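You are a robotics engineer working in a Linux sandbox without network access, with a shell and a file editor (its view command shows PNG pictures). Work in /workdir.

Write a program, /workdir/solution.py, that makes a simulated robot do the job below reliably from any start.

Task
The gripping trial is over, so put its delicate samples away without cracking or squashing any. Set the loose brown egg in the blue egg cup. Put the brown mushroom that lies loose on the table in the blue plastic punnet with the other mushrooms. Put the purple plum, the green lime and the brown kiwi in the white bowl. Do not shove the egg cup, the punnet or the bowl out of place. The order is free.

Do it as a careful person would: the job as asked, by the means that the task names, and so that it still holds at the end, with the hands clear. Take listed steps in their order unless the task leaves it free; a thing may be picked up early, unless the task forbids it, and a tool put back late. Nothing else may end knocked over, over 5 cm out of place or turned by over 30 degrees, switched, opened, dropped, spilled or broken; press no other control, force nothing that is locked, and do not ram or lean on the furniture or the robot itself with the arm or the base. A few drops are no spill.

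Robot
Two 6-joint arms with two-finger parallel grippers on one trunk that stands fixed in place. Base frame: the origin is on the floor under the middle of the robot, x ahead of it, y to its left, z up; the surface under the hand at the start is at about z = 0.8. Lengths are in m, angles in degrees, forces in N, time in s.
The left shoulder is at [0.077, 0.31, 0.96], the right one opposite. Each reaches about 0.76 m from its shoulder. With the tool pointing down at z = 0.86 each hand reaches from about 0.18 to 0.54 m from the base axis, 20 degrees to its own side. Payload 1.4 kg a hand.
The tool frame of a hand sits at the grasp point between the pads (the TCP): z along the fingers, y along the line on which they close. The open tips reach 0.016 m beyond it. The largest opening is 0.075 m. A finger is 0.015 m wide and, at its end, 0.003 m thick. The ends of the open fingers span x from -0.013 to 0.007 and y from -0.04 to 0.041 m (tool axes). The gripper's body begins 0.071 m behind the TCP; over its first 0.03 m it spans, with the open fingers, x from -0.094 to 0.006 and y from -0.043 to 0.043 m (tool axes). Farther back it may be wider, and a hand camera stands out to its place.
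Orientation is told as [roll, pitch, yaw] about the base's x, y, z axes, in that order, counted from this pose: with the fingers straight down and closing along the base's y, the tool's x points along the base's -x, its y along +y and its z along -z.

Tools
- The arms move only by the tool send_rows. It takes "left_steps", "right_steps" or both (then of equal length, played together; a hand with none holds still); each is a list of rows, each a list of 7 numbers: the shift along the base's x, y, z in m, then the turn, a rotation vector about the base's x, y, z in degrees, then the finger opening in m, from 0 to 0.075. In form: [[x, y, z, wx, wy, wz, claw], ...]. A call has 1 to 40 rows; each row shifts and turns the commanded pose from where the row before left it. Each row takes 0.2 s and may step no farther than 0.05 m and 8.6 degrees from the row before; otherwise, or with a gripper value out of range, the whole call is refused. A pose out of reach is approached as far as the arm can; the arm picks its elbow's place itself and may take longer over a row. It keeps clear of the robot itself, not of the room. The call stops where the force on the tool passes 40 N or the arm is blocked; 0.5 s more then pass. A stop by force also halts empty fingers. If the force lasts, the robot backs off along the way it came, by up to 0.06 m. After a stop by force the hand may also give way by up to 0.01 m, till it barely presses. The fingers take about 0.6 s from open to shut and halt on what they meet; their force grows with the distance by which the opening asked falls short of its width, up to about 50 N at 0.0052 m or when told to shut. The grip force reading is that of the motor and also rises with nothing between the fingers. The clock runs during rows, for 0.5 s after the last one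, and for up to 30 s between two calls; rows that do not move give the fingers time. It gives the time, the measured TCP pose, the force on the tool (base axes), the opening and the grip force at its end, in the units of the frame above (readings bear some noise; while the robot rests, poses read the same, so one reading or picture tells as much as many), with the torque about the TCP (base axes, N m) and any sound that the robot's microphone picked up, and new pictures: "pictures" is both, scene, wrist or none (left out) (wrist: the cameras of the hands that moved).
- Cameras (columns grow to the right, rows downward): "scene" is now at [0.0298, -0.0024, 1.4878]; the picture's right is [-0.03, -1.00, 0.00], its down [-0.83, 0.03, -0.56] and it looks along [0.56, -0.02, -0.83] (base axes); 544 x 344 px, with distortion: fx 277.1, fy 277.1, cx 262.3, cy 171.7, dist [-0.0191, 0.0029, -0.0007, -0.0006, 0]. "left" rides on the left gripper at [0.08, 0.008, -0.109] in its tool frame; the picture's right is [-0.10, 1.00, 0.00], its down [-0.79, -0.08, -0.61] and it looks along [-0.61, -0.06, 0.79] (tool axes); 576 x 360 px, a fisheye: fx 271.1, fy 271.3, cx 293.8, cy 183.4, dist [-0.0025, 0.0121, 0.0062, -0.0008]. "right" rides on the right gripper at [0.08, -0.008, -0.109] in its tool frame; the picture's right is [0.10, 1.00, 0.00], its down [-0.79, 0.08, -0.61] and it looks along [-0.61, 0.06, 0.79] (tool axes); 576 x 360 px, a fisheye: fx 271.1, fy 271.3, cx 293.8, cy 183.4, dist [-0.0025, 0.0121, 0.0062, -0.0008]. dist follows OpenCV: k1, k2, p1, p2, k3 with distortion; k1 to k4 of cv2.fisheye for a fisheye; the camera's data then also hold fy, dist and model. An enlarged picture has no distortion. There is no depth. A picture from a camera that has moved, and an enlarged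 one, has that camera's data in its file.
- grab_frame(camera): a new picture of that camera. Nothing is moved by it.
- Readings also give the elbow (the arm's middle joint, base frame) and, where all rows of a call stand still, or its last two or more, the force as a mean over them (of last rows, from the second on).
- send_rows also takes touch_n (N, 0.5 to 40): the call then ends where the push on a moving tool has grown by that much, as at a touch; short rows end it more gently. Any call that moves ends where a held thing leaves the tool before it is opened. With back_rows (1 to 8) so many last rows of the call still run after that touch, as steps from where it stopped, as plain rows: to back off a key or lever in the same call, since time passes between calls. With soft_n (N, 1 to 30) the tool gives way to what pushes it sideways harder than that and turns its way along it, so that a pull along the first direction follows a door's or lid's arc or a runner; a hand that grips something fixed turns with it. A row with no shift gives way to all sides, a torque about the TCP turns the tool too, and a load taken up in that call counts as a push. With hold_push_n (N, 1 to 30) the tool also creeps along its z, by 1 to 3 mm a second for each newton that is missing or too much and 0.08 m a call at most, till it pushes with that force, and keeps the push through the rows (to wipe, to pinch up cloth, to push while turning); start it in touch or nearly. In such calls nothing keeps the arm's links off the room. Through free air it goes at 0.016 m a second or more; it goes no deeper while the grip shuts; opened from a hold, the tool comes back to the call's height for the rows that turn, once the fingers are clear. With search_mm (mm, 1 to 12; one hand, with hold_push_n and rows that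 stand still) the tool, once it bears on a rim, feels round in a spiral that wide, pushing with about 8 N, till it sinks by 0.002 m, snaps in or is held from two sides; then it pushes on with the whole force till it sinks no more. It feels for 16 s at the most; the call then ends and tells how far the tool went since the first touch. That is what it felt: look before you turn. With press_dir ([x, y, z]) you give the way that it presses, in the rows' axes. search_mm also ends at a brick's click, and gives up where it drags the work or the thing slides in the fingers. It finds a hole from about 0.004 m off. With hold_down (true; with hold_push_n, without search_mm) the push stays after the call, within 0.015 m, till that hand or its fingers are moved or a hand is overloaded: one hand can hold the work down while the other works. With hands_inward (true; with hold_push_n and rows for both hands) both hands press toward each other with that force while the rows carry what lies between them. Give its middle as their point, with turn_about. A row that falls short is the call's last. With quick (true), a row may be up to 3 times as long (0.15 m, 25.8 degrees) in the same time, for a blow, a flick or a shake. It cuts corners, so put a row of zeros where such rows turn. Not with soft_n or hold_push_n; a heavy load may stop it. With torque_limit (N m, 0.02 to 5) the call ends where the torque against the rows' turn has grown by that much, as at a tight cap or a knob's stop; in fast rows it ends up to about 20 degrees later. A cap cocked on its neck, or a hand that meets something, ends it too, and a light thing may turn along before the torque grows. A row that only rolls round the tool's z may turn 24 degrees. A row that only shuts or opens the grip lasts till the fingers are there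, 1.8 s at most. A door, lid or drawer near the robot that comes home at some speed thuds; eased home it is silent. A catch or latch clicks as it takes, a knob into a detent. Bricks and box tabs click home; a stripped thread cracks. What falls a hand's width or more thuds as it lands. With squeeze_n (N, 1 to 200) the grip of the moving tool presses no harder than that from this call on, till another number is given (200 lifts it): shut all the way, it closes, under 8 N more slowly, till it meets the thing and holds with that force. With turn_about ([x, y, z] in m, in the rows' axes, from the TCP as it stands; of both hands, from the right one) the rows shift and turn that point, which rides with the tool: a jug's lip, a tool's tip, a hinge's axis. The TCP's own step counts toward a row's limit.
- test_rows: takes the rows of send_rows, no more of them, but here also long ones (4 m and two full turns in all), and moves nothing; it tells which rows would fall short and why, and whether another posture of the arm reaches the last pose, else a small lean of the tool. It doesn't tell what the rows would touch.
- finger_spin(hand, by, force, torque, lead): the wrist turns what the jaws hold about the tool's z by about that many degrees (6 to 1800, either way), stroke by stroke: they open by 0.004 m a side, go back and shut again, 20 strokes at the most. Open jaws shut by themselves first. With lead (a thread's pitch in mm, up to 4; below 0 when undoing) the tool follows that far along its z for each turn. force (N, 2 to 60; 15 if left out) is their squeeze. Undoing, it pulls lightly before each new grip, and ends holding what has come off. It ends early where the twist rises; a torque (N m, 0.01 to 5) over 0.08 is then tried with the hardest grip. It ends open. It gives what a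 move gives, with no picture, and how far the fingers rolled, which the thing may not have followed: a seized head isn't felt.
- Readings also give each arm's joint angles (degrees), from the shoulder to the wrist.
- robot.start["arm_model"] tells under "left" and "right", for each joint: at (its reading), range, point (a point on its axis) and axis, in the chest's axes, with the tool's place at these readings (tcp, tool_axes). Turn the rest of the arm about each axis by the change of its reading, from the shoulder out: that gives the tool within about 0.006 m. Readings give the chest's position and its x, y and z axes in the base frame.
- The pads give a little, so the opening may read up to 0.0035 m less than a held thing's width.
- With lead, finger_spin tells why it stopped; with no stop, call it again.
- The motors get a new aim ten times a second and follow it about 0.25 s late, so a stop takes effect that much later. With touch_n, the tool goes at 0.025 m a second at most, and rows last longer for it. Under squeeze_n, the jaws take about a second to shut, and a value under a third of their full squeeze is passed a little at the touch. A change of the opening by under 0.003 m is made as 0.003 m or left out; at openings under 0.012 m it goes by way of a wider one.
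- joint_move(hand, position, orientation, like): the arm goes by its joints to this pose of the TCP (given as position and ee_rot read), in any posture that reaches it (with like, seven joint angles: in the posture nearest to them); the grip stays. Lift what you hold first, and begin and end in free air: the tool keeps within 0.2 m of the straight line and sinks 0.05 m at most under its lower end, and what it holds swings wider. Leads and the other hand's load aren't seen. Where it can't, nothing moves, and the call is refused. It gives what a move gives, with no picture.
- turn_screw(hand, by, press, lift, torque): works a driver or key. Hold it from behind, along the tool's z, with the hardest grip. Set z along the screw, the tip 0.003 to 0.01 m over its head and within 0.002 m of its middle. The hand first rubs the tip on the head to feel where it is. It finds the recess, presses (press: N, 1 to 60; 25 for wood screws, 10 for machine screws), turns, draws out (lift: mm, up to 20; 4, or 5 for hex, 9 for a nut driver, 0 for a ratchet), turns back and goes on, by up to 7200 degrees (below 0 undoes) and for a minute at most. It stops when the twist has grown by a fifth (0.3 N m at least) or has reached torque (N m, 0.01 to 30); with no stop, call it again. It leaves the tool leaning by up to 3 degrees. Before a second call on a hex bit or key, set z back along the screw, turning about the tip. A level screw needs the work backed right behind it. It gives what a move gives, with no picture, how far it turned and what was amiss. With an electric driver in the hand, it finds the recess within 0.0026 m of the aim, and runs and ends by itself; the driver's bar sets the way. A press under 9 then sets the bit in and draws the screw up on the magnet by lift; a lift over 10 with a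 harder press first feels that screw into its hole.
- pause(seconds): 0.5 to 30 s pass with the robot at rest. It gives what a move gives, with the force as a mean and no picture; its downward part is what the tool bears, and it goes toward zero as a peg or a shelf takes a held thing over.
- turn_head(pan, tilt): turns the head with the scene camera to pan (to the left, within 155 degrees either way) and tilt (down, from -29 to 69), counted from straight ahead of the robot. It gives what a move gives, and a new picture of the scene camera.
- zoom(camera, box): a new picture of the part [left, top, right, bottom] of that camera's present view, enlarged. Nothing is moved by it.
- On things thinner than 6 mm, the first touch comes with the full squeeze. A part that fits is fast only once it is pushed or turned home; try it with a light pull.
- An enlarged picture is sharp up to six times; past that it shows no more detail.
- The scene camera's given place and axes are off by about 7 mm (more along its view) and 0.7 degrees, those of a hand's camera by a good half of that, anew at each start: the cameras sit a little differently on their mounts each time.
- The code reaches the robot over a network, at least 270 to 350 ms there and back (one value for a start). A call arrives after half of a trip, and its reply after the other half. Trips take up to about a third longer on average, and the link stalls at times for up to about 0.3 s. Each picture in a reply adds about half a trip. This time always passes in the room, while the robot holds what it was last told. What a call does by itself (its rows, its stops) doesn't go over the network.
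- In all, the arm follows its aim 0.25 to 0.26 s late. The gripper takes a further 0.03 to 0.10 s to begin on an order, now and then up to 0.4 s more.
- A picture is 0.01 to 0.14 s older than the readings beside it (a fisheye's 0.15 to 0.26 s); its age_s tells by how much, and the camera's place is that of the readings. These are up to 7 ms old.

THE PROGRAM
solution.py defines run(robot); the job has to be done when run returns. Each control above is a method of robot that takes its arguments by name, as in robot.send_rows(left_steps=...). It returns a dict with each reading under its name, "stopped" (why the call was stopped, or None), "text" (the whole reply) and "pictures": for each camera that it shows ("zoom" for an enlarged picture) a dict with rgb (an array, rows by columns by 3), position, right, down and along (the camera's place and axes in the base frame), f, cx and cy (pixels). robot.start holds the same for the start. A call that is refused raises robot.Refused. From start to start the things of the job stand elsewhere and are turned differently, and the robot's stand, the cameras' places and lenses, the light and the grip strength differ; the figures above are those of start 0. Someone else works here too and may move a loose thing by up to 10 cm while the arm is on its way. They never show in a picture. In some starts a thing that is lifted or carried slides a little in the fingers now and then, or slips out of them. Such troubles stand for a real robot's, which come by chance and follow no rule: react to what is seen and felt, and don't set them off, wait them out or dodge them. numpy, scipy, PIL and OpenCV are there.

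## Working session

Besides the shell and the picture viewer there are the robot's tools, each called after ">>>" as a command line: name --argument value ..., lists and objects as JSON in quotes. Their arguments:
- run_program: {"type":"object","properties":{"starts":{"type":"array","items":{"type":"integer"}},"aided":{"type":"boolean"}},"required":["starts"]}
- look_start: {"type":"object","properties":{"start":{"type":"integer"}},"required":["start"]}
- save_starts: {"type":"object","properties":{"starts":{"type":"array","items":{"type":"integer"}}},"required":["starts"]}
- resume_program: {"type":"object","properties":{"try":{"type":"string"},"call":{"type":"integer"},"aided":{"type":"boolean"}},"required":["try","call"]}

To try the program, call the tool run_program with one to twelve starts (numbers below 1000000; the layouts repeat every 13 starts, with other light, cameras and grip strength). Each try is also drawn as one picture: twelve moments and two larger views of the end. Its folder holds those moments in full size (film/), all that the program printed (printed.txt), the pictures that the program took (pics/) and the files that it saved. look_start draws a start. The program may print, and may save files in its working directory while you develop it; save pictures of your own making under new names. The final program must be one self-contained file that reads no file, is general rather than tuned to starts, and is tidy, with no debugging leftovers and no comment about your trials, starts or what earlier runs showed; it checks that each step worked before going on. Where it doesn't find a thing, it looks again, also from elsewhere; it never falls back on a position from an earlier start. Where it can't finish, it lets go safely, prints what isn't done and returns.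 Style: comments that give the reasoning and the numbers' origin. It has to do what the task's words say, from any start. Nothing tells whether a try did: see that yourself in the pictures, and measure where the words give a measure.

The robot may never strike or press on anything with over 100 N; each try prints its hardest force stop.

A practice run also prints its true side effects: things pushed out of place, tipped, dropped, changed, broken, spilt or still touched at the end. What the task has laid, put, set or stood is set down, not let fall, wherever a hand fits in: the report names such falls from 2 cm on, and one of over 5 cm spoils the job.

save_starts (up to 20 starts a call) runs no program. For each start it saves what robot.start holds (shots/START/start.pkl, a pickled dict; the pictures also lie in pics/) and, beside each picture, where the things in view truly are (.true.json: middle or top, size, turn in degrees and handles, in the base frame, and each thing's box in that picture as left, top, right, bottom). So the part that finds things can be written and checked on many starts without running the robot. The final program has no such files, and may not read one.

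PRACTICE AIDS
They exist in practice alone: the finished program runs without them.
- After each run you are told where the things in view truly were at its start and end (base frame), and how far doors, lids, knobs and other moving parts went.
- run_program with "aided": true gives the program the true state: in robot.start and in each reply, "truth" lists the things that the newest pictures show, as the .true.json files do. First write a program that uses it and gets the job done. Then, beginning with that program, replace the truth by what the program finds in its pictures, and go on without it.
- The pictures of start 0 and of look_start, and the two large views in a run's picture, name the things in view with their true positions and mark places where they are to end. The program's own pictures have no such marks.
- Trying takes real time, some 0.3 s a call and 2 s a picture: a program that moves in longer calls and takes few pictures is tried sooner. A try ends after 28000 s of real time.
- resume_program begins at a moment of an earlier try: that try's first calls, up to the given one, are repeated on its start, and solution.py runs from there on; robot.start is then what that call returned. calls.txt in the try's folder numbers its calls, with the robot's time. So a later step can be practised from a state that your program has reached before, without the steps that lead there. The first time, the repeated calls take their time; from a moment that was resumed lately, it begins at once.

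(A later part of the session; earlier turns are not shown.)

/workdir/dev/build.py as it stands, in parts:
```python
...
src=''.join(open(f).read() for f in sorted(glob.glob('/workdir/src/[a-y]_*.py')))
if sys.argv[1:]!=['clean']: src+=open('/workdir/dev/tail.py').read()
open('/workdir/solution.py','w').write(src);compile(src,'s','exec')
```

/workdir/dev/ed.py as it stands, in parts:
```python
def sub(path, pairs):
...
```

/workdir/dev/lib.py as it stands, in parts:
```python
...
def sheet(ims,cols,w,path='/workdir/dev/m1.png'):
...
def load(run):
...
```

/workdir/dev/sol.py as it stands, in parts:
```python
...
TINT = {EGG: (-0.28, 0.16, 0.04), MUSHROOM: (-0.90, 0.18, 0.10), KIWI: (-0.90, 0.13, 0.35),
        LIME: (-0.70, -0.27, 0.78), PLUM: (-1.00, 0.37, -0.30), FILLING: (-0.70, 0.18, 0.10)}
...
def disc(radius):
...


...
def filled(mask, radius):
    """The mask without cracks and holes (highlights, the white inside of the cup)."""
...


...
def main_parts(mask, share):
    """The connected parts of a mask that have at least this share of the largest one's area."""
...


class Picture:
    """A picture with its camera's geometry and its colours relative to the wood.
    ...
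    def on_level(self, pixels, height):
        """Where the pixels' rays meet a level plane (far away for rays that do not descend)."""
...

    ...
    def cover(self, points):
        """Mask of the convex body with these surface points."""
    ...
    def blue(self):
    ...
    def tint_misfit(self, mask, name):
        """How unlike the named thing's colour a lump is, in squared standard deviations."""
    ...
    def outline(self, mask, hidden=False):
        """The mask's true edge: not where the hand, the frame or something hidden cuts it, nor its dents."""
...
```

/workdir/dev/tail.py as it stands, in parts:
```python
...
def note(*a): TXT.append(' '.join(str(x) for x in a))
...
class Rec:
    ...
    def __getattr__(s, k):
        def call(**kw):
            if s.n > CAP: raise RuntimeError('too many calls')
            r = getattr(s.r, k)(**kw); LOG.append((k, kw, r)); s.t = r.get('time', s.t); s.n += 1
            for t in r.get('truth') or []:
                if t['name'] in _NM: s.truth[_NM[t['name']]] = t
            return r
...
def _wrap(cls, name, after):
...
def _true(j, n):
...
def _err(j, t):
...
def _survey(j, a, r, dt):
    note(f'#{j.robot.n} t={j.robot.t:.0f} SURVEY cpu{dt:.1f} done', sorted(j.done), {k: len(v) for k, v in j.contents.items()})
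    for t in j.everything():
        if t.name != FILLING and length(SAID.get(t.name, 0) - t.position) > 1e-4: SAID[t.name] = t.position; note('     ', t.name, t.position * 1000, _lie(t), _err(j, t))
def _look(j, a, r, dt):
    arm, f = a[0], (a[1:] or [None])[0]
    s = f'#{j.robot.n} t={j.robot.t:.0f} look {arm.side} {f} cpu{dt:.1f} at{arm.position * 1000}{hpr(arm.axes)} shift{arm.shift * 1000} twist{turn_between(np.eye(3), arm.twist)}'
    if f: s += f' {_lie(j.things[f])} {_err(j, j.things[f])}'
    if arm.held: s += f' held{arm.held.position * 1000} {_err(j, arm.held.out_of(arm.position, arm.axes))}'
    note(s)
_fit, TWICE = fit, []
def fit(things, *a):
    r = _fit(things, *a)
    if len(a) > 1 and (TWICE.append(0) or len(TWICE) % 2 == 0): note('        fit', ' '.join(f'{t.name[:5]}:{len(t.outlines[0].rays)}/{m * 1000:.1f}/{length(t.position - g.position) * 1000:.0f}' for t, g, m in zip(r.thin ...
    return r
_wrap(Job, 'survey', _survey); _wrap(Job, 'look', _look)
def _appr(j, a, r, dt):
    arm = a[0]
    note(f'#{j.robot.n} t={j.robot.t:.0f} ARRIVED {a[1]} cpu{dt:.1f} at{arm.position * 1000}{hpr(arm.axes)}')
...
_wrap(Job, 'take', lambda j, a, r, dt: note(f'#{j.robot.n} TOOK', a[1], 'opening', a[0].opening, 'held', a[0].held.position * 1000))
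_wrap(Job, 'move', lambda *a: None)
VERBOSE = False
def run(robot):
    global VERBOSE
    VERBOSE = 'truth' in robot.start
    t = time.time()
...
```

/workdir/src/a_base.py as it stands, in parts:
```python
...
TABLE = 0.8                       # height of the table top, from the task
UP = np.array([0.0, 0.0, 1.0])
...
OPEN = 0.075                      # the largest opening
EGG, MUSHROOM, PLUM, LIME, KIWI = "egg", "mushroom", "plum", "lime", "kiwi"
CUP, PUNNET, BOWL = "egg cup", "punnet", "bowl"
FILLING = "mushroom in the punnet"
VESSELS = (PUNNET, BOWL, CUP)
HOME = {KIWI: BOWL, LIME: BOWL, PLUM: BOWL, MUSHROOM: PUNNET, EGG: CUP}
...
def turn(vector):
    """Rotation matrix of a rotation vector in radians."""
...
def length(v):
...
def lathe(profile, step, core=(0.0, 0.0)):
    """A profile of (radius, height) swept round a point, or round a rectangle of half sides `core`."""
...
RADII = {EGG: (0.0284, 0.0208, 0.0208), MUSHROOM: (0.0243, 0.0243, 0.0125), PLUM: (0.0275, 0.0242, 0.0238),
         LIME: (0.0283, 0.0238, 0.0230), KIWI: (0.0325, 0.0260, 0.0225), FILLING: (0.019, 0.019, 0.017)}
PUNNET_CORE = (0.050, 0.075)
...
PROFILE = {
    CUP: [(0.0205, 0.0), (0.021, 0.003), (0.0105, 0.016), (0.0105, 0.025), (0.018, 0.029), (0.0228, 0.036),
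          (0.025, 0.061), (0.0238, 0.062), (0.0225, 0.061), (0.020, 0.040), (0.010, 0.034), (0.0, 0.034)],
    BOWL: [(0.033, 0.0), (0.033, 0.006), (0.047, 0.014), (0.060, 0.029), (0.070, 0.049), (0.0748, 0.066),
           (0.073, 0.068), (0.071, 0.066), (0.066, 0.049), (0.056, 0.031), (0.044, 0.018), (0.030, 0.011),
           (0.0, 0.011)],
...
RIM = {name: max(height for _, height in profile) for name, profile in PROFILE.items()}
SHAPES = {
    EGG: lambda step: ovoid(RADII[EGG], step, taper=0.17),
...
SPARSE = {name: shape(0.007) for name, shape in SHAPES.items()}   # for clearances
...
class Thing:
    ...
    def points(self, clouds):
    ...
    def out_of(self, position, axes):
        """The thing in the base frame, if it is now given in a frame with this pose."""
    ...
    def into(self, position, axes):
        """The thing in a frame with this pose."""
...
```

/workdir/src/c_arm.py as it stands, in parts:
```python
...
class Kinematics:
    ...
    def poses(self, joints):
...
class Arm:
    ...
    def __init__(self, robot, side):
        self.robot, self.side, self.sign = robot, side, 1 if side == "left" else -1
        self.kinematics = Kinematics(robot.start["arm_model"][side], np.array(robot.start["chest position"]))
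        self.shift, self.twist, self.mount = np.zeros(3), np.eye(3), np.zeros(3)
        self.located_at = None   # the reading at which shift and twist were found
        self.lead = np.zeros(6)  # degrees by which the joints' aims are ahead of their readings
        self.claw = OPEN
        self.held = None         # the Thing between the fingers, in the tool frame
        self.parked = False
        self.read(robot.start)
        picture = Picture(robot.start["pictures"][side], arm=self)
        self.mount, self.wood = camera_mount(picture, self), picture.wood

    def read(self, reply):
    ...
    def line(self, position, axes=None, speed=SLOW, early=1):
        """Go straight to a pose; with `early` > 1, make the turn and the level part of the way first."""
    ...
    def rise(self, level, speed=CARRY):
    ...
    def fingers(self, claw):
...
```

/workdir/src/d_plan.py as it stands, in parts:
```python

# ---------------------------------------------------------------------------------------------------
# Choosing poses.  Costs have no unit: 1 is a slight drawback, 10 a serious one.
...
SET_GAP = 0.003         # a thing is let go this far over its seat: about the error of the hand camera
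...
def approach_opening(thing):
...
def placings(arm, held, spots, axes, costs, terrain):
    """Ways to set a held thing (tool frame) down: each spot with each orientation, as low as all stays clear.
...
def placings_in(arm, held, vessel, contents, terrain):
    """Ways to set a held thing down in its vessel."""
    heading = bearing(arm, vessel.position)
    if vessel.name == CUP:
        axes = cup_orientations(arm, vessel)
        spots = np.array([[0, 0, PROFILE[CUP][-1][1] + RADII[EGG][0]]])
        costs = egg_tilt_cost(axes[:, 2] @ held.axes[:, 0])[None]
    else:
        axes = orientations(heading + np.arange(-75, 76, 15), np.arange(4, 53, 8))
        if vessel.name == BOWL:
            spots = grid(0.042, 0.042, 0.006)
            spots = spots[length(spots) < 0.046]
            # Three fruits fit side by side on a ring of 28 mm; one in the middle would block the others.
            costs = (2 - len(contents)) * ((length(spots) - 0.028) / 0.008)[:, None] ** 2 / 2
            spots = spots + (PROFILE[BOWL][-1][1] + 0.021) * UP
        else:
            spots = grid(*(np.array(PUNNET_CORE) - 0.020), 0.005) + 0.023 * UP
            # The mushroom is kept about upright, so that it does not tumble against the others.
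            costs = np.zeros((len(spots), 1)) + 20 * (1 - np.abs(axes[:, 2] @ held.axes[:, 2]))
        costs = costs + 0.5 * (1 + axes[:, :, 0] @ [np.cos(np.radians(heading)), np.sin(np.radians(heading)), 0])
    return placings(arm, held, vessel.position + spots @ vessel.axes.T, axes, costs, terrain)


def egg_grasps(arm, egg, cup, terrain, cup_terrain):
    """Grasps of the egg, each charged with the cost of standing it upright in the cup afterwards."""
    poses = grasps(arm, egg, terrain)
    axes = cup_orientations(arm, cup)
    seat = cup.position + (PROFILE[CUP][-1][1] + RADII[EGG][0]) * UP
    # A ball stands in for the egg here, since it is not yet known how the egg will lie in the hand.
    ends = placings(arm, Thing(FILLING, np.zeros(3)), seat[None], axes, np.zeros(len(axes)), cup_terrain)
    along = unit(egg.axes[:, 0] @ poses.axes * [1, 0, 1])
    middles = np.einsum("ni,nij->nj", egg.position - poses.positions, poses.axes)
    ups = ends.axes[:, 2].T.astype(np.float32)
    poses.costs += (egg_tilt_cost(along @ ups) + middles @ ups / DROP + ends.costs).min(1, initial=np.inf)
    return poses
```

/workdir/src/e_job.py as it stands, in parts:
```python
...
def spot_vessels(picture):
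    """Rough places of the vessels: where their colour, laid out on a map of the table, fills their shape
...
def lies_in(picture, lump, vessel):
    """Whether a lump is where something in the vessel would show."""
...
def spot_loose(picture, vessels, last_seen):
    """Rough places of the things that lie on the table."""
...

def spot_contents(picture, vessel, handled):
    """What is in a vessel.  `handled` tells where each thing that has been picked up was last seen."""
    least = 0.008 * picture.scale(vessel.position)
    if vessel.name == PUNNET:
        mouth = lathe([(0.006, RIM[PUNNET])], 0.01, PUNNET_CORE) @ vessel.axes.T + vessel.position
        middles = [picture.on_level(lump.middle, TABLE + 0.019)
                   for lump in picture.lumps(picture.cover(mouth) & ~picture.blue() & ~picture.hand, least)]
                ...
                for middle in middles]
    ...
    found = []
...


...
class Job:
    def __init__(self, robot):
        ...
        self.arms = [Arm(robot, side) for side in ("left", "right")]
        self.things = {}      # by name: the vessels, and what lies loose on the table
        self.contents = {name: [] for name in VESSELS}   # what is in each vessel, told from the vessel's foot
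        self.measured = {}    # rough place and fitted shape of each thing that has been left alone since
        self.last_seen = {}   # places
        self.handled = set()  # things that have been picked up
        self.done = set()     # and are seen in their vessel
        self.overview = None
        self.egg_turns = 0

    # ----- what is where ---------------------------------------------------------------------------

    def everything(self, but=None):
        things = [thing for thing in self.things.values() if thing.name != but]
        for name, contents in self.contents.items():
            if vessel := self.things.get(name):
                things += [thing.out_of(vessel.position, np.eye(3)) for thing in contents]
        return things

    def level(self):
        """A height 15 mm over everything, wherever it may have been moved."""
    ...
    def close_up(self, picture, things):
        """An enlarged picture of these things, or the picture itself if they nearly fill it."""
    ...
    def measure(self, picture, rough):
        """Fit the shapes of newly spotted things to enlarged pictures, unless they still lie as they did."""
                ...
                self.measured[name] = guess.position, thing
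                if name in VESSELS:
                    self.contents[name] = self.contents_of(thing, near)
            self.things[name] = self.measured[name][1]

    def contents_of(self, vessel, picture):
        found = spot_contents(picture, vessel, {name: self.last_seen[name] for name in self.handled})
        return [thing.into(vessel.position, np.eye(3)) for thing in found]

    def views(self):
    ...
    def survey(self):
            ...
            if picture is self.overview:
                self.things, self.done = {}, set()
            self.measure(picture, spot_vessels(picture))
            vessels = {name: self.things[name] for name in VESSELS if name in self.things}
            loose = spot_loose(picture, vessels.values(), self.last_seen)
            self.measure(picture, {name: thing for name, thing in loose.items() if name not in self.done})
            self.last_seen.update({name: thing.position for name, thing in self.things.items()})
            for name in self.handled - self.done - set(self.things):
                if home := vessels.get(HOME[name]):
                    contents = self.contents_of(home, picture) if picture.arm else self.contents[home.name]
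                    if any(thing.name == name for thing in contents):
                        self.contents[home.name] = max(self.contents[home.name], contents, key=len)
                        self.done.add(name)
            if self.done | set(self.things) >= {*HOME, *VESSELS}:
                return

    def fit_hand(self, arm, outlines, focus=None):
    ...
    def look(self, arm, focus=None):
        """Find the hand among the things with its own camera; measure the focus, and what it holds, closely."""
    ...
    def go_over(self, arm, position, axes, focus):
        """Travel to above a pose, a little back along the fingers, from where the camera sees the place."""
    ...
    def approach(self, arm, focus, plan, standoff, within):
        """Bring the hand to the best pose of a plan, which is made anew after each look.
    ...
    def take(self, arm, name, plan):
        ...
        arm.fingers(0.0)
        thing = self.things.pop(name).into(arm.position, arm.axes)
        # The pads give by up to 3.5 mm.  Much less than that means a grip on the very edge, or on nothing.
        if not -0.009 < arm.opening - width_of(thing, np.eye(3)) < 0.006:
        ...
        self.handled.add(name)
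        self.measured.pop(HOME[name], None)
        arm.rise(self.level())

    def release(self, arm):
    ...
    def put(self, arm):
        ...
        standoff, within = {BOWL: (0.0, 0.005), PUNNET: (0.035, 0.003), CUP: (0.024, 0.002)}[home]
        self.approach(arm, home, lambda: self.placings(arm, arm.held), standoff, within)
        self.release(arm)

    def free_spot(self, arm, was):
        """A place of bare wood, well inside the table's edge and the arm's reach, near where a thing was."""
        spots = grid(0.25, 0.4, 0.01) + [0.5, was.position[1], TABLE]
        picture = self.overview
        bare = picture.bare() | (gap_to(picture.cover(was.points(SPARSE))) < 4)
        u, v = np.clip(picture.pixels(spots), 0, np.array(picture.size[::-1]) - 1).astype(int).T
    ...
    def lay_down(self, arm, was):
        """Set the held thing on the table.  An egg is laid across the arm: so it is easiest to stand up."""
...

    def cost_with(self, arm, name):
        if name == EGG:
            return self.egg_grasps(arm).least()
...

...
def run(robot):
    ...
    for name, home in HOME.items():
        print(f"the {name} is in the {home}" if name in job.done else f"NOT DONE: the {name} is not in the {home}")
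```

```bash
cd /workdir; grep -v "  fit " runs/009_start5/notes.txt | sed 's/  */ /g; s/ cpu[0-9.]*//' | cut -c1-230 | tail -32; grep -v "  fit " runs/009_start0/notes.txt | sed 's/  */ /g; s/ cpu[0-9.]*//' | cut -c1-230 | tail -22
```

```text
#106 t=210 look left None at[511.8 279.8 997.1][-55. 34. -1.] shift[ -8.4 -10.2 -2.5] twist[ 0.3 -2. 2.1]
#109 t=220 look right None at[ 418.4 -278.2 996.7][ 0. 21. 4.] shift[ -8.2 -11.3 -8. ] twist[ 1.6 -0.5 1.6]
#109 t=220 SURVEY done ['kiwi', 'lime', 'mushroom', 'plum'] {'punnet': 6, 'bowl': 3, 'egg cup': 0}
 punnet [620.9 161.3 800.1] h-4/d-0 err[-1.1 -8.7 0.1]
 bowl [569.8 -59. 800. ] h0/d-0 err[ -4.2 -12. 0. ]
 egg cup [668.1 352.1 800. ] h0/d-0 err[ 1.1 -13.9 -0. ]
 egg [469.3 320. 820.4] h-106/d11 err[ -0.7 -13. 1.4]
 mushroom [610.4 171.7 819.1] h0/d-0 err[ 16.4 -5.3 -10.9]
 lime [566.4 -52.4 839.2] h-11/d41 err[ 14.4 25.6 -12.8]
 kiwi [522.7 -32.9 839. ] h34/d24 err[-50.3 -1.9 7. ]
 plum [605.9 -73.5 840. ] h47/d-9 err[ 3.9 -4.5 -9. ]
 cost left egg 9.6
 cost right egg inf
#112 t=226 look left egg at[479. 335.6 903.1][80. -8. 0.] shift[-1.2 -6.2 -2.7] twist[ 2.2 -2.6 2. ] h-107/d11 err[-10.5 -18.6 1.4]
#115 t=230 look left egg at[458. 315. 864.][ 80. -10. -0.] shift[-3.4 -7.9 -2.5] twist[ 2.3 -2.8 2. ] h-107/d11 err[ -3.6 -12.2 1.9]
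#118 t=234 look left egg at[467.2 324.2 861.9][ 80. -10. 0.] shift[-3.1 -8.7 -2.4] twist[ 2.4 -2.8 1.7] h-107/d12 err[ -5.8 -11.8 1.8]
#119 t=238 ARRIVED egg at[465. 326. 827.][ 80. -10. -0.]
#122 TOOK egg opening 0.0419 held [3.6 0. 3.8]
#125 t=252 look left egg cup at[630.2 332. 936.4][26. 60. -4.] shift[ -5. -15.2 4.6] twist[-2.1 -3.9 3.2] h0/d-0 err[ 2.7 -11.9 -0.1] held[4. 0.5 6.2] err[ -0.8 -13.4 -2.2]
#128 t=255 look left egg cup at[665.5 353. 904.8][25. 62. -0.] shift[ -5.6 -16.4 4.4] twist[-2.2 -3.7 3.2] h0/d-0 err[ 3.3 -10.2 -0.1] held[3.5 0.5 7.5] err[ -0.2 -11.6 -1.8]
#129 t=258 ARRIVED egg cup at[665.8 351.9 878.7][25. 62. 0.]
 release [670.1 354.4 872.1] h166/d82 err[ 0.1 -12.6 -1.9] true [670. 367. 874.] 173
#136 t=273 SURVEY done ['egg', 'kiwi', 'lime', 'mushroom', 'plum'] {'punnet': 6, 'bowl': 3, 'egg cup': 1}
 punnet [619.2 158.1 800. ] h-1/d-0 err[ -2.8 -11.9 0. ]
 bowl [569.9 -59.6 800. ] h0/d-0 err[ -4.1 -12.6 0. ]
 egg cup [668.4 355.4 800. ] h0/d-0 err[ 0.4 -11.6 0. ]
 mushroom [608.7 168.6 819. ] h0/d-0 err[ 14.7 -8.4 -11. ]
 lime [566.5 -53. 839.2] h-11/d41 err[ 14.5 25. -12.8]
 kiwi [522.8 -33.6 839. ] h34/d24 err[-50.2 -2.6 7. ]
 plum [605.9 -74.1 840. ] h47/d-9 err[ 3.9 -5.1 -9. ]
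 egg [673.8 356. 863.1] h-110/d-30 err[ 5.8 -11. 3.1]
real 409
#84 TOOK mushroom opening 0.0452 held [-3.1 0. 0.2]
#87 t=164 look left punnet at[528.8 72.3 904.5][-10. 29. -0.] shift[ -3.6 -11.6 -0.6] twist[-3.3 -2.9 1.5] h1/d-0 err[-6.3 -6.2 0.1] held[-3.5 -0.9 -0.7] err[-0.7 -7.1 -8.1]
#89 t=168 look left punnet at[545.9 72.3 869.5][-10. 29. -0.] shift[ -3.8 -11.9 -0.1] twist[-3.4 -3.4 1.4] h1/d-0 err[-7.1 -5.8 0.1] held[-4.9 -1.2 1.6] err[ 2.7 -6.7 -8.5]
#91 t=173 ARRIVED punnet at[540. 71.4 831.9][-10. 27. 0.]
 release [544.8 69.4 832.7] h12/d-20 err[ 2.8 -7.6 -8.3] true [542. 77. 841.] 16
#97 t=185 SURVEY done ['kiwi', 'lime', 'mushroom', 'plum'] {'punnet': 6, 'bowl': 3, 'egg cup': 0}
 punnet [572.9 63.7 800. ] h0/d-0 err[-5.1 -6.3 0. ]
 mushroom [560. 77.4 819. ] h0/d-0 err[ 12. 1.4 -11. ]
 cost left egg 8.0
 cost right egg inf
#100 t=192 look left egg at[478. 319.8 906.6][81. 22. -0.] shift[-5.6 -5.9 2. ] twist[-1.8 -3.3 1.8] h82/d12 err[ -4.6 -19.3 1.1]
#103 t=196 look left egg at[480.2 318.1 859.1][80. 20. 1.] shift[-5. -9.2 0.8] twist[-2.1 -3.3 1.8] h82/d12 err[-6.4 -9.3 2.6]
#104 t=201 ARRIVED egg at[477.2 327.6 826.8][80. 20. 0.]
#107 TOOK egg opening 0.0417 held [-5.7 0. 5.3]
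#110 t=215 look left egg cup at[457.9 232.5 929.2][ 96. -51. 2.] shift[-8.2 -5.6 -1.5] twist[ 0.4 -1.8 1.4] h0/d-0 err[-3.6 -7.8 0. ] held[-2.5 -1.9 5.5] err[-3.1 -8. 1.8]
#113 t=218 look left egg cup at[464.2 199. 903.6][ 96. -54. -0.] shift[-8. -4.5 -2.2] twist[ 0.2 -1.9 1.6] h0/d-0 err[-3.4 -8. -0. ] held[-3.1 -1.7 6.5] err[-2.8 -8.3 -1.7]
#114 t=221 ARRIVED egg cup at[462. 199.5 881.7][ 96. -54. -0.]
 release [464. 196.2 875.4] h125/d87 err[-3. -6.8 -1.6] true [467. 203. 877.] 173
#120 t=231 SURVEY done ['egg', 'kiwi', 'lime', 'mushroom', 'plum'] {'punnet': 6, 'bowl': 3, 'egg cup': 1}
 egg cup [464.7 196.7 800. ] h0/d-0 err[-4.3 -7.3 0. ]
 egg [467.1 195.7 863.7] h-121/d-46 err[-1.9 -8.3 4.7]
real 359
```

```bash
cd /workdir/dev; cat ed.py build.py; cat > /tmp/e1.py <<'EOF'
from ed import sub
sub('src/a_base.py',[
("(0.020, 0.040), (0.010, 0.034), (0.0, 0.034)],","(0.020, 0.040), (0.010, 0.032), (0.0, 0.031)],"),
])
sub('src/d_plan.py',[
("""    return placings(arm, held, vessel.position + spots @ vessel.axes.T, axes, costs, terrain)
""","""    poses = placings(arm, held, vessel.position + spots @ vessel.axes.T, axes, costs, terrain)
    if vessel.name == CUP:
        # The margins keep the fingers 6 mm over the rim.  Most of that is better spent on a softer landing
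        # for the egg, since a touch from above cannot shove the cup.
        poses.positions -= 0.004 * UP
    return poses
"""),
])
s=open('/workdir/src/e_job.py').read()
a=s.index('def spot_contents'); b=s.index('# ------',a)
s=s[:a]+'''def spot_mushrooms(picture, punnet, let_go):
    """What is in the punnet.  The mushrooms are all alike, but no other can be where ours was let go."""
    mouth = lathe([(0.006, RIM[PUNNET])], 0.01, PUNNET_CORE) @ punnet.axes.T + punnet.position
    lumps = picture.lumps(picture.cover(mouth) & ~picture.blue() & ~picture.hand,
                          0.008 * picture.scale(punnet.position))
    middles = [picture.on_level(lump.middle, TABLE + 0.019) for lump in lumps]
    return [Thing(MUSHROOM if length((middle - let_go)[:2]) < 0.035 else FILLING, middle) for middle in middles]


def spot_egg(picture, cup):
    """What is in the egg cup."""
    lumps = picture.lumps(picture.produce(), 0.010 * picture.scale(cup.position))
    if any(lies_in(picture, lump, cup) and picture.tint_misfit(lump.mask, EGG) < 30 for lump in lumps):
        return [Thing(EGG, cup.position + EGG_SEAT * UP, turn([0, -np.pi / 2, 0]))]
    return []


def spot_fruit(picture, bowl):
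    """What is in the bowl.  The fruits touch and hide each other, so each pixel goes to the nearest hue."""
    names = [name for name in HOME if HOME[name] == BOWL]
    mouth = picture.cover(bowl.position + lathe([(0.070, RIM[BOWL]), (0.045, RIM[BOWL] + 0.016)], 0.01))
    wall = picture.cover(bowl.points(SPARSE)) & ~mouth
    nearest = np.argmin([np.hypot(picture.red - TINT[name][1], (picture.yellow - TINT[name][2]) / 2)
                         for name in names], 0)
    scale, produce, found = picture.scale(bowl.position + 0.04 * UP), picture.produce() & mouth, []
    for i, name in enumerate(names):
        # Where two colours meet, a thin seam may look like the third.
        mask = cv2.morphologyEx((produce & (nearest == i)).astype(np.uint8), cv2.MORPH_OPEN, disc(0.003 * scale))
        mask = filled(main_parts(mask > 0, 0.3), 0.003 * scale)
        if mask.sum() < 0.15 * np.pi * (0.024 * scale) ** 2:
            continue
        # A fruit's middle is 32 mm up in the bottom of the bowl, and 52 mm where it leans on the wall.
        thing = Thing(name, picture.on_level(np.argwhere(mask).mean(0)[::-1], TABLE + 0.042))
        if outline := picture.outline(mask, wall):
            fits = [fit([replace(thing, axes=turn(heading * UP), outlines=(outline,))],
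                        [[0.015, 0.015, 0.008, 0.4, 0.4, 0.4]]) for heading in np.radians([0, 60, 120])]
            thing = min(fits, key=lambda result: result.cost).things[0]
        found.append(thing)
    return found


'''+s[b:]
open('/workdir/src/e_job.py','w').write(s)
sub('src/e_job.py',[
("""        self.contents = {name: [] for name in VESSELS}   # what is in each vessel, told from the vessel's foot
""","""        self.contents = {}    # by vessel: what is in it, told from its foot
"""),
("""        self.done = set()     # and are seen in their vessel
""",""),
("""    def everything(self, but=None):
""","""    def done(self):
        return {thing.name for contents in self.contents.values() for thing in contents} & set(HOME)

    def everything(self, but=None):
"""),
("""                if name in VESSELS:
                    self.contents[name] = self.contents_of(thing, near)
""",""),
("""    def contents_of(self, vessel, picture):
        found = spot_contents(picture, vessel, {name: self.last_seen[name] for name in self.handled})
        return [thing.into(vessel.position, np.eye(3)) for thing in found]
""","""    def inspect(self, name, picture):
        \"\"\"Note what is in a vessel.  What was seen in it before and does not show now is taken to be hidden.\"\"\"
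        vessel, carried = self.things[name], self.handled - set(self.things)
        picture = self.close_up(picture, [vessel])
        if name == PUNNET:
            found = spot_mushrooms(picture, vessel, self.last_seen[MUSHROOM] if MUSHROOM in carried else np.inf)
        else:
            found = (spot_egg if name == CUP else spot_fruit)(picture, vessel)
        found = [thing.into(vessel.position, np.eye(3)) for thing in found if thing.name in {*carried, FILLING}]
        names = {thing.name for thing in found}
        self.contents[name] = found + [thing for thing in self.contents.get(name, []) if thing.name not in names]
"""),
("""                self.things, self.done = {}, set()
            self.measure(picture, spot_vessels(picture))
            vessels = {name: self.things[name] for name in VESSELS if name in self.things}
            loose = spot_loose(picture, vessels.values(), self.last_seen)
            self.measure(picture, {name: thing for name, thing in loose.items() if name not in self.done})
            self.last_seen.update({name: thing.position for name, thing in self.things.items()})
            for name in self.handled - self.done - set(self.things):
                if home := vessels.get(HOME[name]):
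                    contents = self.contents_of(home, picture) if picture.arm else self.contents[home.name]
                    if any(thing.name == name for thing in contents):
                        self.contents[home.name] = max(self.contents[home.name], contents, key=len)
                        self.done.add(name)
            if self.done | set(self.things) >= {*HOME, *VESSELS}:
                return
""","""                self.things = {}
            self.measure(picture, spot_vessels(picture))
            vessels = [name for name in VESSELS if name in self.things]
            loose = spot_loose(picture, [self.things[name] for name in vessels], self.last_seen)
            if picture is self.overview:   # what lies on the table is in no vessel, whatever was believed
                for contents in self.contents.values():
                    contents[:] = [thing for thing in contents if thing.name not in loose]
            self.measure(picture, {name: thing for name, thing in loose.items() if name not in self.done()})
            self.last_seen.update({name: thing.position for name, thing in self.things.items()})
            for name in vessels:
                lost = self.handled - self.done() - set(self.things)
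                if name not in self.contents or name in map(HOME.get, lost):
                    self.inspect(name, picture)
            if self.done() | set(self.things) >= {*HOME, *VESSELS}:
                return
"""),
("""        self.measured.pop(HOME[name], None)
""",""),
("""        self.approach(arm, home, lambda: self.placings(arm, arm.held), standoff, within)
        self.release(arm)
""","""        self.approach(arm, home, lambda: self.placings(arm, arm.held), standoff, within)
        position, axes = arm.position, arm.axes
        self.release(arm)
        if home == BOWL:   # fruit rolls, and only from above can the room for the next one be measured
            arm.claw = OPEN
            self.go_over(arm, position, axes, BOWL)
            self.inspect(BOWL, Picture(self.look(arm, BOWL), arm.wood, arm))
"""),
("""        thing = self.things.pop(name).into(arm.position, arm.axes)
""","""        arm.taken_at = arm.read_position, arm.read_axes
        thing = self.things.pop(name).into(arm.position, arm.axes)
"""),
("""        if arm.held:
            self.lay_down(arm, was)
        elif arm.claw == 0:
            arm.fingers(approach_opening(was))
        arm.rise(self.level())
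""","""        try:
            if arm.held:
                self.lay_down(arm, was)
        finally:
            if arm.held:
                self.put_back(arm)
            elif arm.claw == 0:
                arm.fingers(approach_opening(was))
            arm.rise(self.level())
"""),
("""    def cost_with(self, arm, name):
""","""    def put_back(self, arm):
        \"\"\"The last resort: at the readings at which a thing was taken it is back on the table.\"\"\"
        position, axes = arm.taken_at[0] + arm.shift + SET_GAP * UP, arm.twist @ arm.taken_at[1]
        self.go_over(arm, position, axes, None)
        arm.line(position, axes, early=8)
        self.release(arm)

    def cost_with(self, arm, name):
"""),
("if name in job.done else","if name in job.done() else"),
])
sub('src/c_arm.py',[
("""        self.parked = False
        self.read(robot.start)""","""        self.taken_at = None     # the reading at which it was taken
        self.parked = False
        self.read(robot.start)"""),
])
sub('src/d_plan.py',[
("spots = np.array([[0, 0, PROFILE[CUP][-1][1] + RADII[EGG][0]]])","spots = EGG_SEAT * UP[None]"),
("seat = cup.position + (PROFILE[CUP][-1][1] + RADII[EGG][0]) * UP","seat = cup.position + EGG_SEAT * UP"),
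])
sub('src/a_base.py',[
("SHAPES = {","EGG_SEAT = PROFILE[CUP][-1][1] + RADII[EGG][0]   # height of the egg's middle when it stands in the cup\nSHAPES = {"),
])
sub('dev/tail.py',[
("sorted(j.done)","sorted(j.done())"),
("_wrap(Job, 'move', lambda *a: None)","""_wrap(Job, 'move', lambda *a: None)
def _insp(j, a, r, dt):
    v = j.things[a[0]]; e = _true(j, a[0]); e = 0 if e is None else v.position - e
    note(f'#{j.robot.n} inspect', a[0], 'hand' if a[1].arm else 'head', len(j.contents[a[0]]), *[f'{t.name}{t.position * 1000}{_err(j, t.out_of(v.position - e, np.eye(3)))}' for t in j.contents[a[0]] if t.name != FILLING])
_wrap(Job, 'inspect', _insp)"""),
("if t.name != FILLING and length","if t.name in j.things and length"),
])
EOF
python /tmp/e1.py 2>&1 || PYTHONPATH=. python /tmp/e1.py; python build.py; grep -n "PROFILE\[CUP\]\[-1\]" ../src/*
```

```text
def sub(path, pairs):
    path='/workdir/'+path;s=open(path).read()
    for a,b in pairs:
        assert s.count(a)==1,(path,a[:60],s.count(a))
        s=s.replace(a,b)
    open(path,'w').write(s)
import glob,sys
src=''.join(open(f).read() for f in sorted(glob.glob('/workdir/src/[a-y]_*.py')))
if sys.argv[1:]!=['clean']: src+=open('/workdir/dev/tail.py').read()
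open('/workdir/solution.py','w').write(src);compile(src,'s','exec')
Traceback (most recent call last):
  File "/tmp/e1.py", line 1, in <module>
    from ed import sub
ModuleNotFoundError: No module named 'ed'
../src/a_base.py:108:EGG_SEAT = PROFILE[CUP][-1][1] + RADII[EGG][0]   # height of the egg's middle when it stands in the cup
```

>>> run_program --starts '[1,3]' --aided true

```text
start 1: the program ran to its end; ended at 253 s after 137 calls; force stops 0; side effects: none; picture: runs/010_start1/film.png
truly, at the start (base frame, m): egg middle [0.606, 0.235, 0.819], turned 65.0 degrees; egg cup middle [0.597, 0.389, 0.831], turned -69.0 degrees; brown mushroom middle [0.554, 0.007, 0.819], turned 30.0 degrees; mushroom punnet middle [0.687, 0.12, 0.825], turned -90.0 degrees; plum middle [0.641, -0.36, 0.827]; cereal bowl middle [0.677, -0.11, 0.834], turned -90.0 degrees; lime middle [0.586, -0.282, 0.824]; kiwi middle [0.502, -0.09, 0.823]; small brown mushroom middle [0.665, 0.183, 0.82], turned 109.0 degrees; white mushroom middle [0.707, 0.155, 0.819], turned 10.0 degrees; small brown mushroom middle [0.662, 0.059, 0.821], turned -50.0 degrees; small brown mushroom middle [0.692, 0.095, 0.82], turned 42.0 degrees; white mushroom middle [0.729, 0.09, 0.818], turned -132.0 degrees
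truly, at the end (base frame, m): egg middle [0.597, 0.391, 0.859], turned -34.0 degrees; egg cup middle [0.597, 0.391, 0.831], turned -70.0 degrees; brown mushroom middle [0.661, 0.127, 0.823], turned 62.0 degrees; mushroom punnet middle [0.687, 0.12, 0.825], turned -90.0 degrees; plum middle [0.646, -0.082, 0.859]; cereal bowl middle [0.677, -0.11, 0.834], turned -90.0 degrees; lime middle [0.648, -0.132, 0.844]; kiwi middle [0.694, -0.101, 0.834]; force gauge middle [0.611, -0.88, 1.042], slid to -0.0 (shut 0.0, open 0.065)
truly, parts that move: left soft finger upper link turns from 0 (shut) to 40 (open) degrees: -0.1 at the start, -0.1 to -0.1 on the way, -0.1 at the end; left soft finger tip turns from 0 (shut) to 40 (open) degrees: -0 at the start, -0 to -0 on the way, -0 at the end; left soft finger lower link turns from 0 (shut) to 40 (open) degrees: -0.1 at the start, -0.1 to -0.1 on the way, -0.1 at the end; left soft finger root turns from 0 (shut) to 40 (open) degrees: -0.2 at the start, -0.2 to -0.2 on the way, -0.2 at the end; right soft finger tip turns from 0 (shut) to 40 (open) degrees: -0 at the start, -0 to -0 on the way, -0 at the end; air pump switch slides from 0 (shut) to 16 (open) mm: 0 at the start, 0 to 0 on the way, 0 at the end; right soft finger lower link turns from 0 (shut) to 40 (open) degrees: -0.1 at the start, -0.1 to -0.1 on the way, -0.1 at the end; right soft finger root turns from 0 (shut) to 40 (open) degrees: -0.2 at the start, -0.2 to -0.2 on the way, -0.2 at the end
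the kiwi is in the bowl
the lime is in the bowl
the plum is in the bowl
the mushroom is in the punnet
the egg is in the egg cup

start 3: the program ran to its end; ended at 343 s after 176 calls; force stops 0; side effects: plum was let fall 2 cm into its place; picture: runs/010_start3/film.png
truly, at the start (base frame, m): egg middle [0.626, 0.366, 0.82], turned -94.0 degrees; egg cup middle [0.639, 0.443, 0.831], turned -119.0 degrees; brown mushroom middle [0.525, 0.214, 0.819], turned -180.0 degrees; mushroom punnet middle [0.64, 0.151, 0.825], turned -90.0 degrees; plum middle [0.664, -0.316, 0.827]; cereal bowl middle [0.63, -0.079, 0.834], turned -90.0 degrees; lime middle [0.505, -0.101, 0.824]; kiwi middle [0.513, 0.046, 0.823]; small brown mushroom middle [0.618, 0.214, 0.82], turned 109.0 degrees; white mushroom middle [0.66, 0.186, 0.819], turned 10.0 degrees; small brown mushroom middle [0.645, 0.126, 0.82], turned 42.0 degrees; small brown mushroom middle [0.615, 0.09, 0.821], turned -50.0 degrees; white mushroom middle [0.682, 0.121, 0.818], turned -132.0 degrees
truly, at the end (base frame, m): egg middle [0.616, 0.533, 0.859], turned 61.0 degrees; egg cup middle [0.616, 0.533, 0.831], turned -118.0 degrees; brown mushroom middle [0.612, 0.157, 0.823], turned -169.0 degrees; mushroom punnet middle [0.64, 0.151, 0.825], turned -90.0 degrees; plum middle [0.591, -0.074, 0.855]; cereal bowl middle [0.63, -0.079, 0.834], turned -90.0 degrees; lime middle [0.621, -0.114, 0.843]; kiwi middle [0.642, -0.066, 0.833]; gauge zero key middle [0.578, -0.896, 0.995], slid to -0.0 (shut 0.0, open 0.002); force gauge middle [0.611, -0.88, 1.042], slid to -0.0 (shut 0.0, open 0.065)
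truly, parts that move: force gauge slides from 0 (shut) to 65 (open) mm: -0 at the start, -0 to -0 on the way, -0 at the end; gauge zero key slides from 0 (shut) to 2 (open) mm: -0 at the start, -0 to -0 on the way, -0 at the end; left soft finger upper link turns from 0 (shut) to 40 (open) degrees: -0.1 at the start, -0.1 to -0.1 on the way, -0.1 at the end; left soft finger tip turns from 0 (shut) to 40 (open) degrees: -0 at the start, -0 to -0 on the way, -0 at the end; left soft finger lower link turns from 0 (shut) to 40 (open) degrees: -0.1 at the start, -0.1 to -0.1 on the way, -0.1 at the end; left soft finger root turns from 0 (shut) to 40 (open) degrees: -0.2 at the start, -0.2 to -0.2 on the way, -0.2 at the end; air pump switch slides from 0 (shut) to 16 (open) mm: 0 at the start, 0 to 0 on the way, 0 at the end
the egg cup is not where it was; looking again
the kiwi is in the bowl
the lime is in the bowl
the plum is in the bowl
the mushroom is in the punnet
the egg is in the egg cup
```

```bash
cd /workdir; cat > dev/n.sh <<'EOF'
#!/bin/bash
# usage: n.sh RUN [grep pattern]
grep -v "  fit " /workdir/runs/*$1/notes.txt | sed 's/  */ /g; s/ cpu[0-9.]*//; s/\[ /[/g; s/ \]/]/g' | grep -E "${2:-.}" | cut -c1-${3:-210}
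EOF
chmod +x dev/n.sh; dev/n.sh 010_start1 "inspect|release|!|real"; echo; dev/n.sh 010_start3 "inspect|release|!|real"; echo; dev/n.sh 010_start3 | tail -42
```

```text
#14 inspect punnet head 5
#15 inspect bowl head 0
#16 inspect egg cup head 0
 release [670.5 -116.3 855.8] h18/d-39 err[-12.5 -10.3 -1.2] true [683. -106. 857.] None
#37 inspect bowl hand 1 kiwi[14.1 10.6 34.6]err[-1.9 0.6 0.6]
 release [629.5 -120.8 870.1] h2/d1 err[-15.5 -12.8 -4.9] true [645. -108. 875.] None
#61 inspect bowl hand 2 kiwi[17.6 9.3 32.3]err[0.6 -0.7 -1.7] lime[-14.6 -24.2 36.4]err[14.4 -2.2 -7.6]
 release [640.5 -102.2 874.4] h-150/d23 err[-21.5 -15.2 0.4] true [662. -87. 874.] None
#85 inspect bowl hand 3 kiwi[33.4 9.1 26.4]err[16.4 0.1 -7.6] lime[-17.8 -17.3 35.3]err[11.2 4.7 -8.7] plum[-17. 40.5 49.7]err[14. 12.5 -9.3]
 release [638.6 109.1 840.6] h33/d-10 err[-18.4 -17.9 -5.4] true [657. 127. 846.] 8
#110 inspect punnet head 6 mushroom[-8.6 6.3 19.]err[17.4 -0.7 -11.]
 release [570. 371.6 866.9] h-171/d89 err[-28. -20.4 2.9] true [598. 392. 864.] 178
#137 inspect egg cup head 1 egg[0. 0. 59.4]err[0. 0. 0.4]
real 373

#14 inspect punnet head 5
#15 inspect bowl head 0
#16 inspect egg cup head 0
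 release [638.5 -64. 851.9] h-145/d-2 err[-11.5 4. -1.1] true [650. -68. 853.] None
#37 inspect bowl hand 1 kiwi[12.4 9.3 32.1]err[0.4 0.3 -0.9]
 release [597.2 -100. 866.2] h40/d-10 err[-4.8 6. -2.8] true [602. -106. 869.] None
#64 inspect bowl hand 2 kiwi[11.5 10. 32.6]err[-0.5 -1. -0.4] lime[5.5 -27.1 38.4]err[13.5 10.9 -8.6]
 release [589.9 -71.2 872.5] h175/d81 err[-3.1 1.8 -2.5] true [593. -73. 875.] None
#87 inspect bowl hand 3 lime[27.3 -50.7 29.3]err[36.3 -15.7 -13.7] plum[-17.3 0. 44.5]err[21.7 -5. -10.5] kiwi[11.5 10. 32.6]err[-0.5 -3. -0.4]
 release [603.1 156.4 828.6] h12/d-32 err[-4.9 -0.6 -7.4] true [608. 157. 836.] 13
#114 inspect punnet head 6 mushroom[-9.3 9.9 19.]err[18.7 3.9 -11.]
 ! look the egg cup is not where it was
 ! approach the egg cup is not where it was
 release [510.4 355.7 822.6] h-74/d9 err[-9.6 3.7 -4.4] true [520. 352. 827.] 93
 ! move the egg cup is not where it was
 release [607. 533.1 873.8] h-88/d85 err[-418. -162.9 42.8] true [1025. 696. 831.] 0
#176 inspect egg cup head 1 egg[0. 0. 59.4]err[0. 0. 0.4]
real 472

#100 TOOK mushroom opening 0.0445 held [-4.4 0. 1.5]
#102 t=188 look left punnet at[579.4 163.5 908.6][-0. 27. 0.] shift[-7.7 9.2 -7.8] twist[-1.5 3.2 0.7] h1/d-0 err[-10.1 1.9 0.1] held[-5.8 -0.5 5.9] err[-6.8 0. -5.]
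#104 t=191 look left punnet at[595.9 159.5 859.8][1. 28. 1.] shift[-6.9 9.9 -9.3] twist[-1.2 3. 0.8] h1/d-0 err[-11.6 1.7 0.2] held[-7. -1.3 7.8] err[-4.2 -0.7 -6.8]
#105 t=194 ARRIVED punnet at[593.2 157.6 832.1][0. 28. -0.]
 release [603.1 156.4 828.6] h12/d-32 err[-4.9 -0.6 -7.4] true [608. 157. 836.] 13
#114 inspect punnet head 6 mushroom[-9.3 9.9 19.]err[18.7 3.9 -11.]
#114 t=206 SURVEY done ['kiwi', 'lime', 'mushroom', 'plum'] {'punnet': 6, 'bowl': 3, 'egg cup': 0}
 punnet [630.9 154.9 800.] h1/d-0 err[-9.1 3.9 0.]
 egg cup [628.2 446. 800.] h0/d-0 err[-10.8 3. -0.]
 egg [610.7 364.5 820.4] h-36/d10 err[-15.3 -1.5 0.4]
 cost left egg 17.3
 cost right egg inf
#117 t=215 look left egg at[583.7 367.7 909.5][-15. 38. -1.] shift[-11.3 2.5 -8.1] twist[-3.3 1.3 0.5] h-4/d9 err[-12.8 11.3 0.2]
#120 t=219 look left egg at[609.9 382.2 860.9][-5. 35. 7.] shift[-11.6 7.9 -8.1] twist[-3.1 1.3 0.3] h-3/d11 err[-12.7 -1.7 0.5]
#124 t=225 look left egg at[607.1 360.9 861.7][-0. 35. -0.] shift[-11.1 5.9 -7.2] twist[-2.9 1.1 0.2] h-4/d11 err[-13.5 2.6 -0.6]
#125 t=230 ARRIVED egg at[606.6 367.9 824.5][-0. 35. 0.]
#128 TOOK egg opening 0.0411 held [-5.5 0. 5.]
 ! look the egg cup is not where it was
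 ! approach the egg cup is not where it was
#136 t=268 look left None at[500.8 380.9 904.3][-71. 35. -1.] shift[-8.4 -0.4 -3.7] twist[-4.8 0.4 1.8] held[-6.6 0.8 5.6] err[-8.6 2.1 -4.6]
#139 t=272 look left None at[507.6 361.7 855.7][-73. 35. 1.] shift[-9.2 -0.3 -3.4] twist[-4.7 -0.1 1.4] held[-5.9 1. 5.3] err[-9.1 2.4 -4.2]
#140 t=275 ARRIVED None at[507.1 363. 823.5][-73. 35. 0.]
 release [510.4 355.7 822.6] h-74/d9 err[-9.6 3.7 -4.4] true [520. 352. 827.] 93
 ! move the egg cup is not where it was
#147 t=288 SURVEY done ['kiwi', 'lime', 'mushroom', 'plum'] {'punnet': 6, 'bowl': 3, 'egg cup': 0}
 egg cup [604. 534.9 800.] h0/d-0 err[-12. 2.9 -0.]
 egg [506.7 349.1 820.4] h-83/d10 err[-11.3 1.1 1.4]
 cost left egg 9.7
 cost right egg inf
#150 t=295 look left egg at[501.2 369.5 907.9][99. -15. 1.] shift[-11.7 5.6 -0.3] twist[-4.9 0.2 0.8] h-76/d17 err[-7.9 -5.6 1.2]
#153 t=299 look left egg at[511.8 344.3 862.5][100. -15. -0.] shift[-10.6 3.4 -0.2] twist[-5. 0.1 1.] h-76/d18 err[-11.1 -0.1 1.7]
#154 t=304 ARRIVED egg at[505.4 352. 826.2][100. -10. 0.]
#157 TOOK egg opening 0.0418 held [3.7 0. 3.5]
#161 t=321 look left egg cup at[561.2 520.1 924.5][13. 59. 1.] shift[-16. -0.9 -7.2] twist[-3.5 2. 1.1] h0/d-0 err[-10.9 3.3 0.] held[2.9 -1.1 6.8] err[-19.4 0.1 3.5]
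#164 t=324 look left egg cup at[599.7 537. 899.8][14. 62. 0.] shift[-16.2 1. -8.8] twist[-3.2 2.2 1.1] h0/d-0 err[-10.4 1.7 0.] held[1.4 -1. 9.2] err[-417.8 -158.2 63.3]
#168 t=331 ARRIVED egg cup at[599.4 532.4 879.1][13. 63. -0.]
 release [607. 533.1 873.8] h-88/d85 err[-418. -162.9 42.8] true [1025. 696. 831.] 0
#176 inspect egg cup head 1 egg[0. 0. 59.4]err[0. 0. 0.4]
#176 t=341 SURVEY done ['egg', 'kiwi', 'lime', 'mushroom', 'plum'] {'punnet': 6, 'bowl': 3, 'egg cup': 1}
 punnet [630.8 154.5 800.] h0/d-0 err[-9.2 3.5 0.]
 egg cup [604.7 535.2 800.] h0/d-0 err[-11.3 2.2 -0.]
real 472
```

```bash
cd /workdir/dev; sed -i "s/if t\['name'\] in _NM: s.truth/if t['name'] in _NM and t['centre'][0] < 0.95: s.truth/" tail.py; cat > v3.py <<'EOF'
from lib import *
ims=[]
for run,ns in (('010_start1',(37,61,85)),('010_start3',(37,64,87))):
    log=load(run)
    for n in ns:
        k,kw,r=log[n];print(k,kw)
        im=list(r['pictures'].values())[0]['rgb'][...,::-1].copy();ims.append(im)
sheet(ims,3,480)
EOF
python v3.py
```

```text
zoom {'camera': 'right', 'box': [163, 0, 433, 110]}
zoom {'camera': 'right', 'box': [185, 0, 398, 112]}
zoom {'camera': 'right', 'box': [140, 0, 382, 100]}
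zoom {'camera': 'right', 'box': [170, 0, 458, 95]}
zoom {'camera': 'right', 'box': [196, 0, 419, 145]}
zoom {'camera': 'right', 'box': [191, 0, 412, 150]}
```

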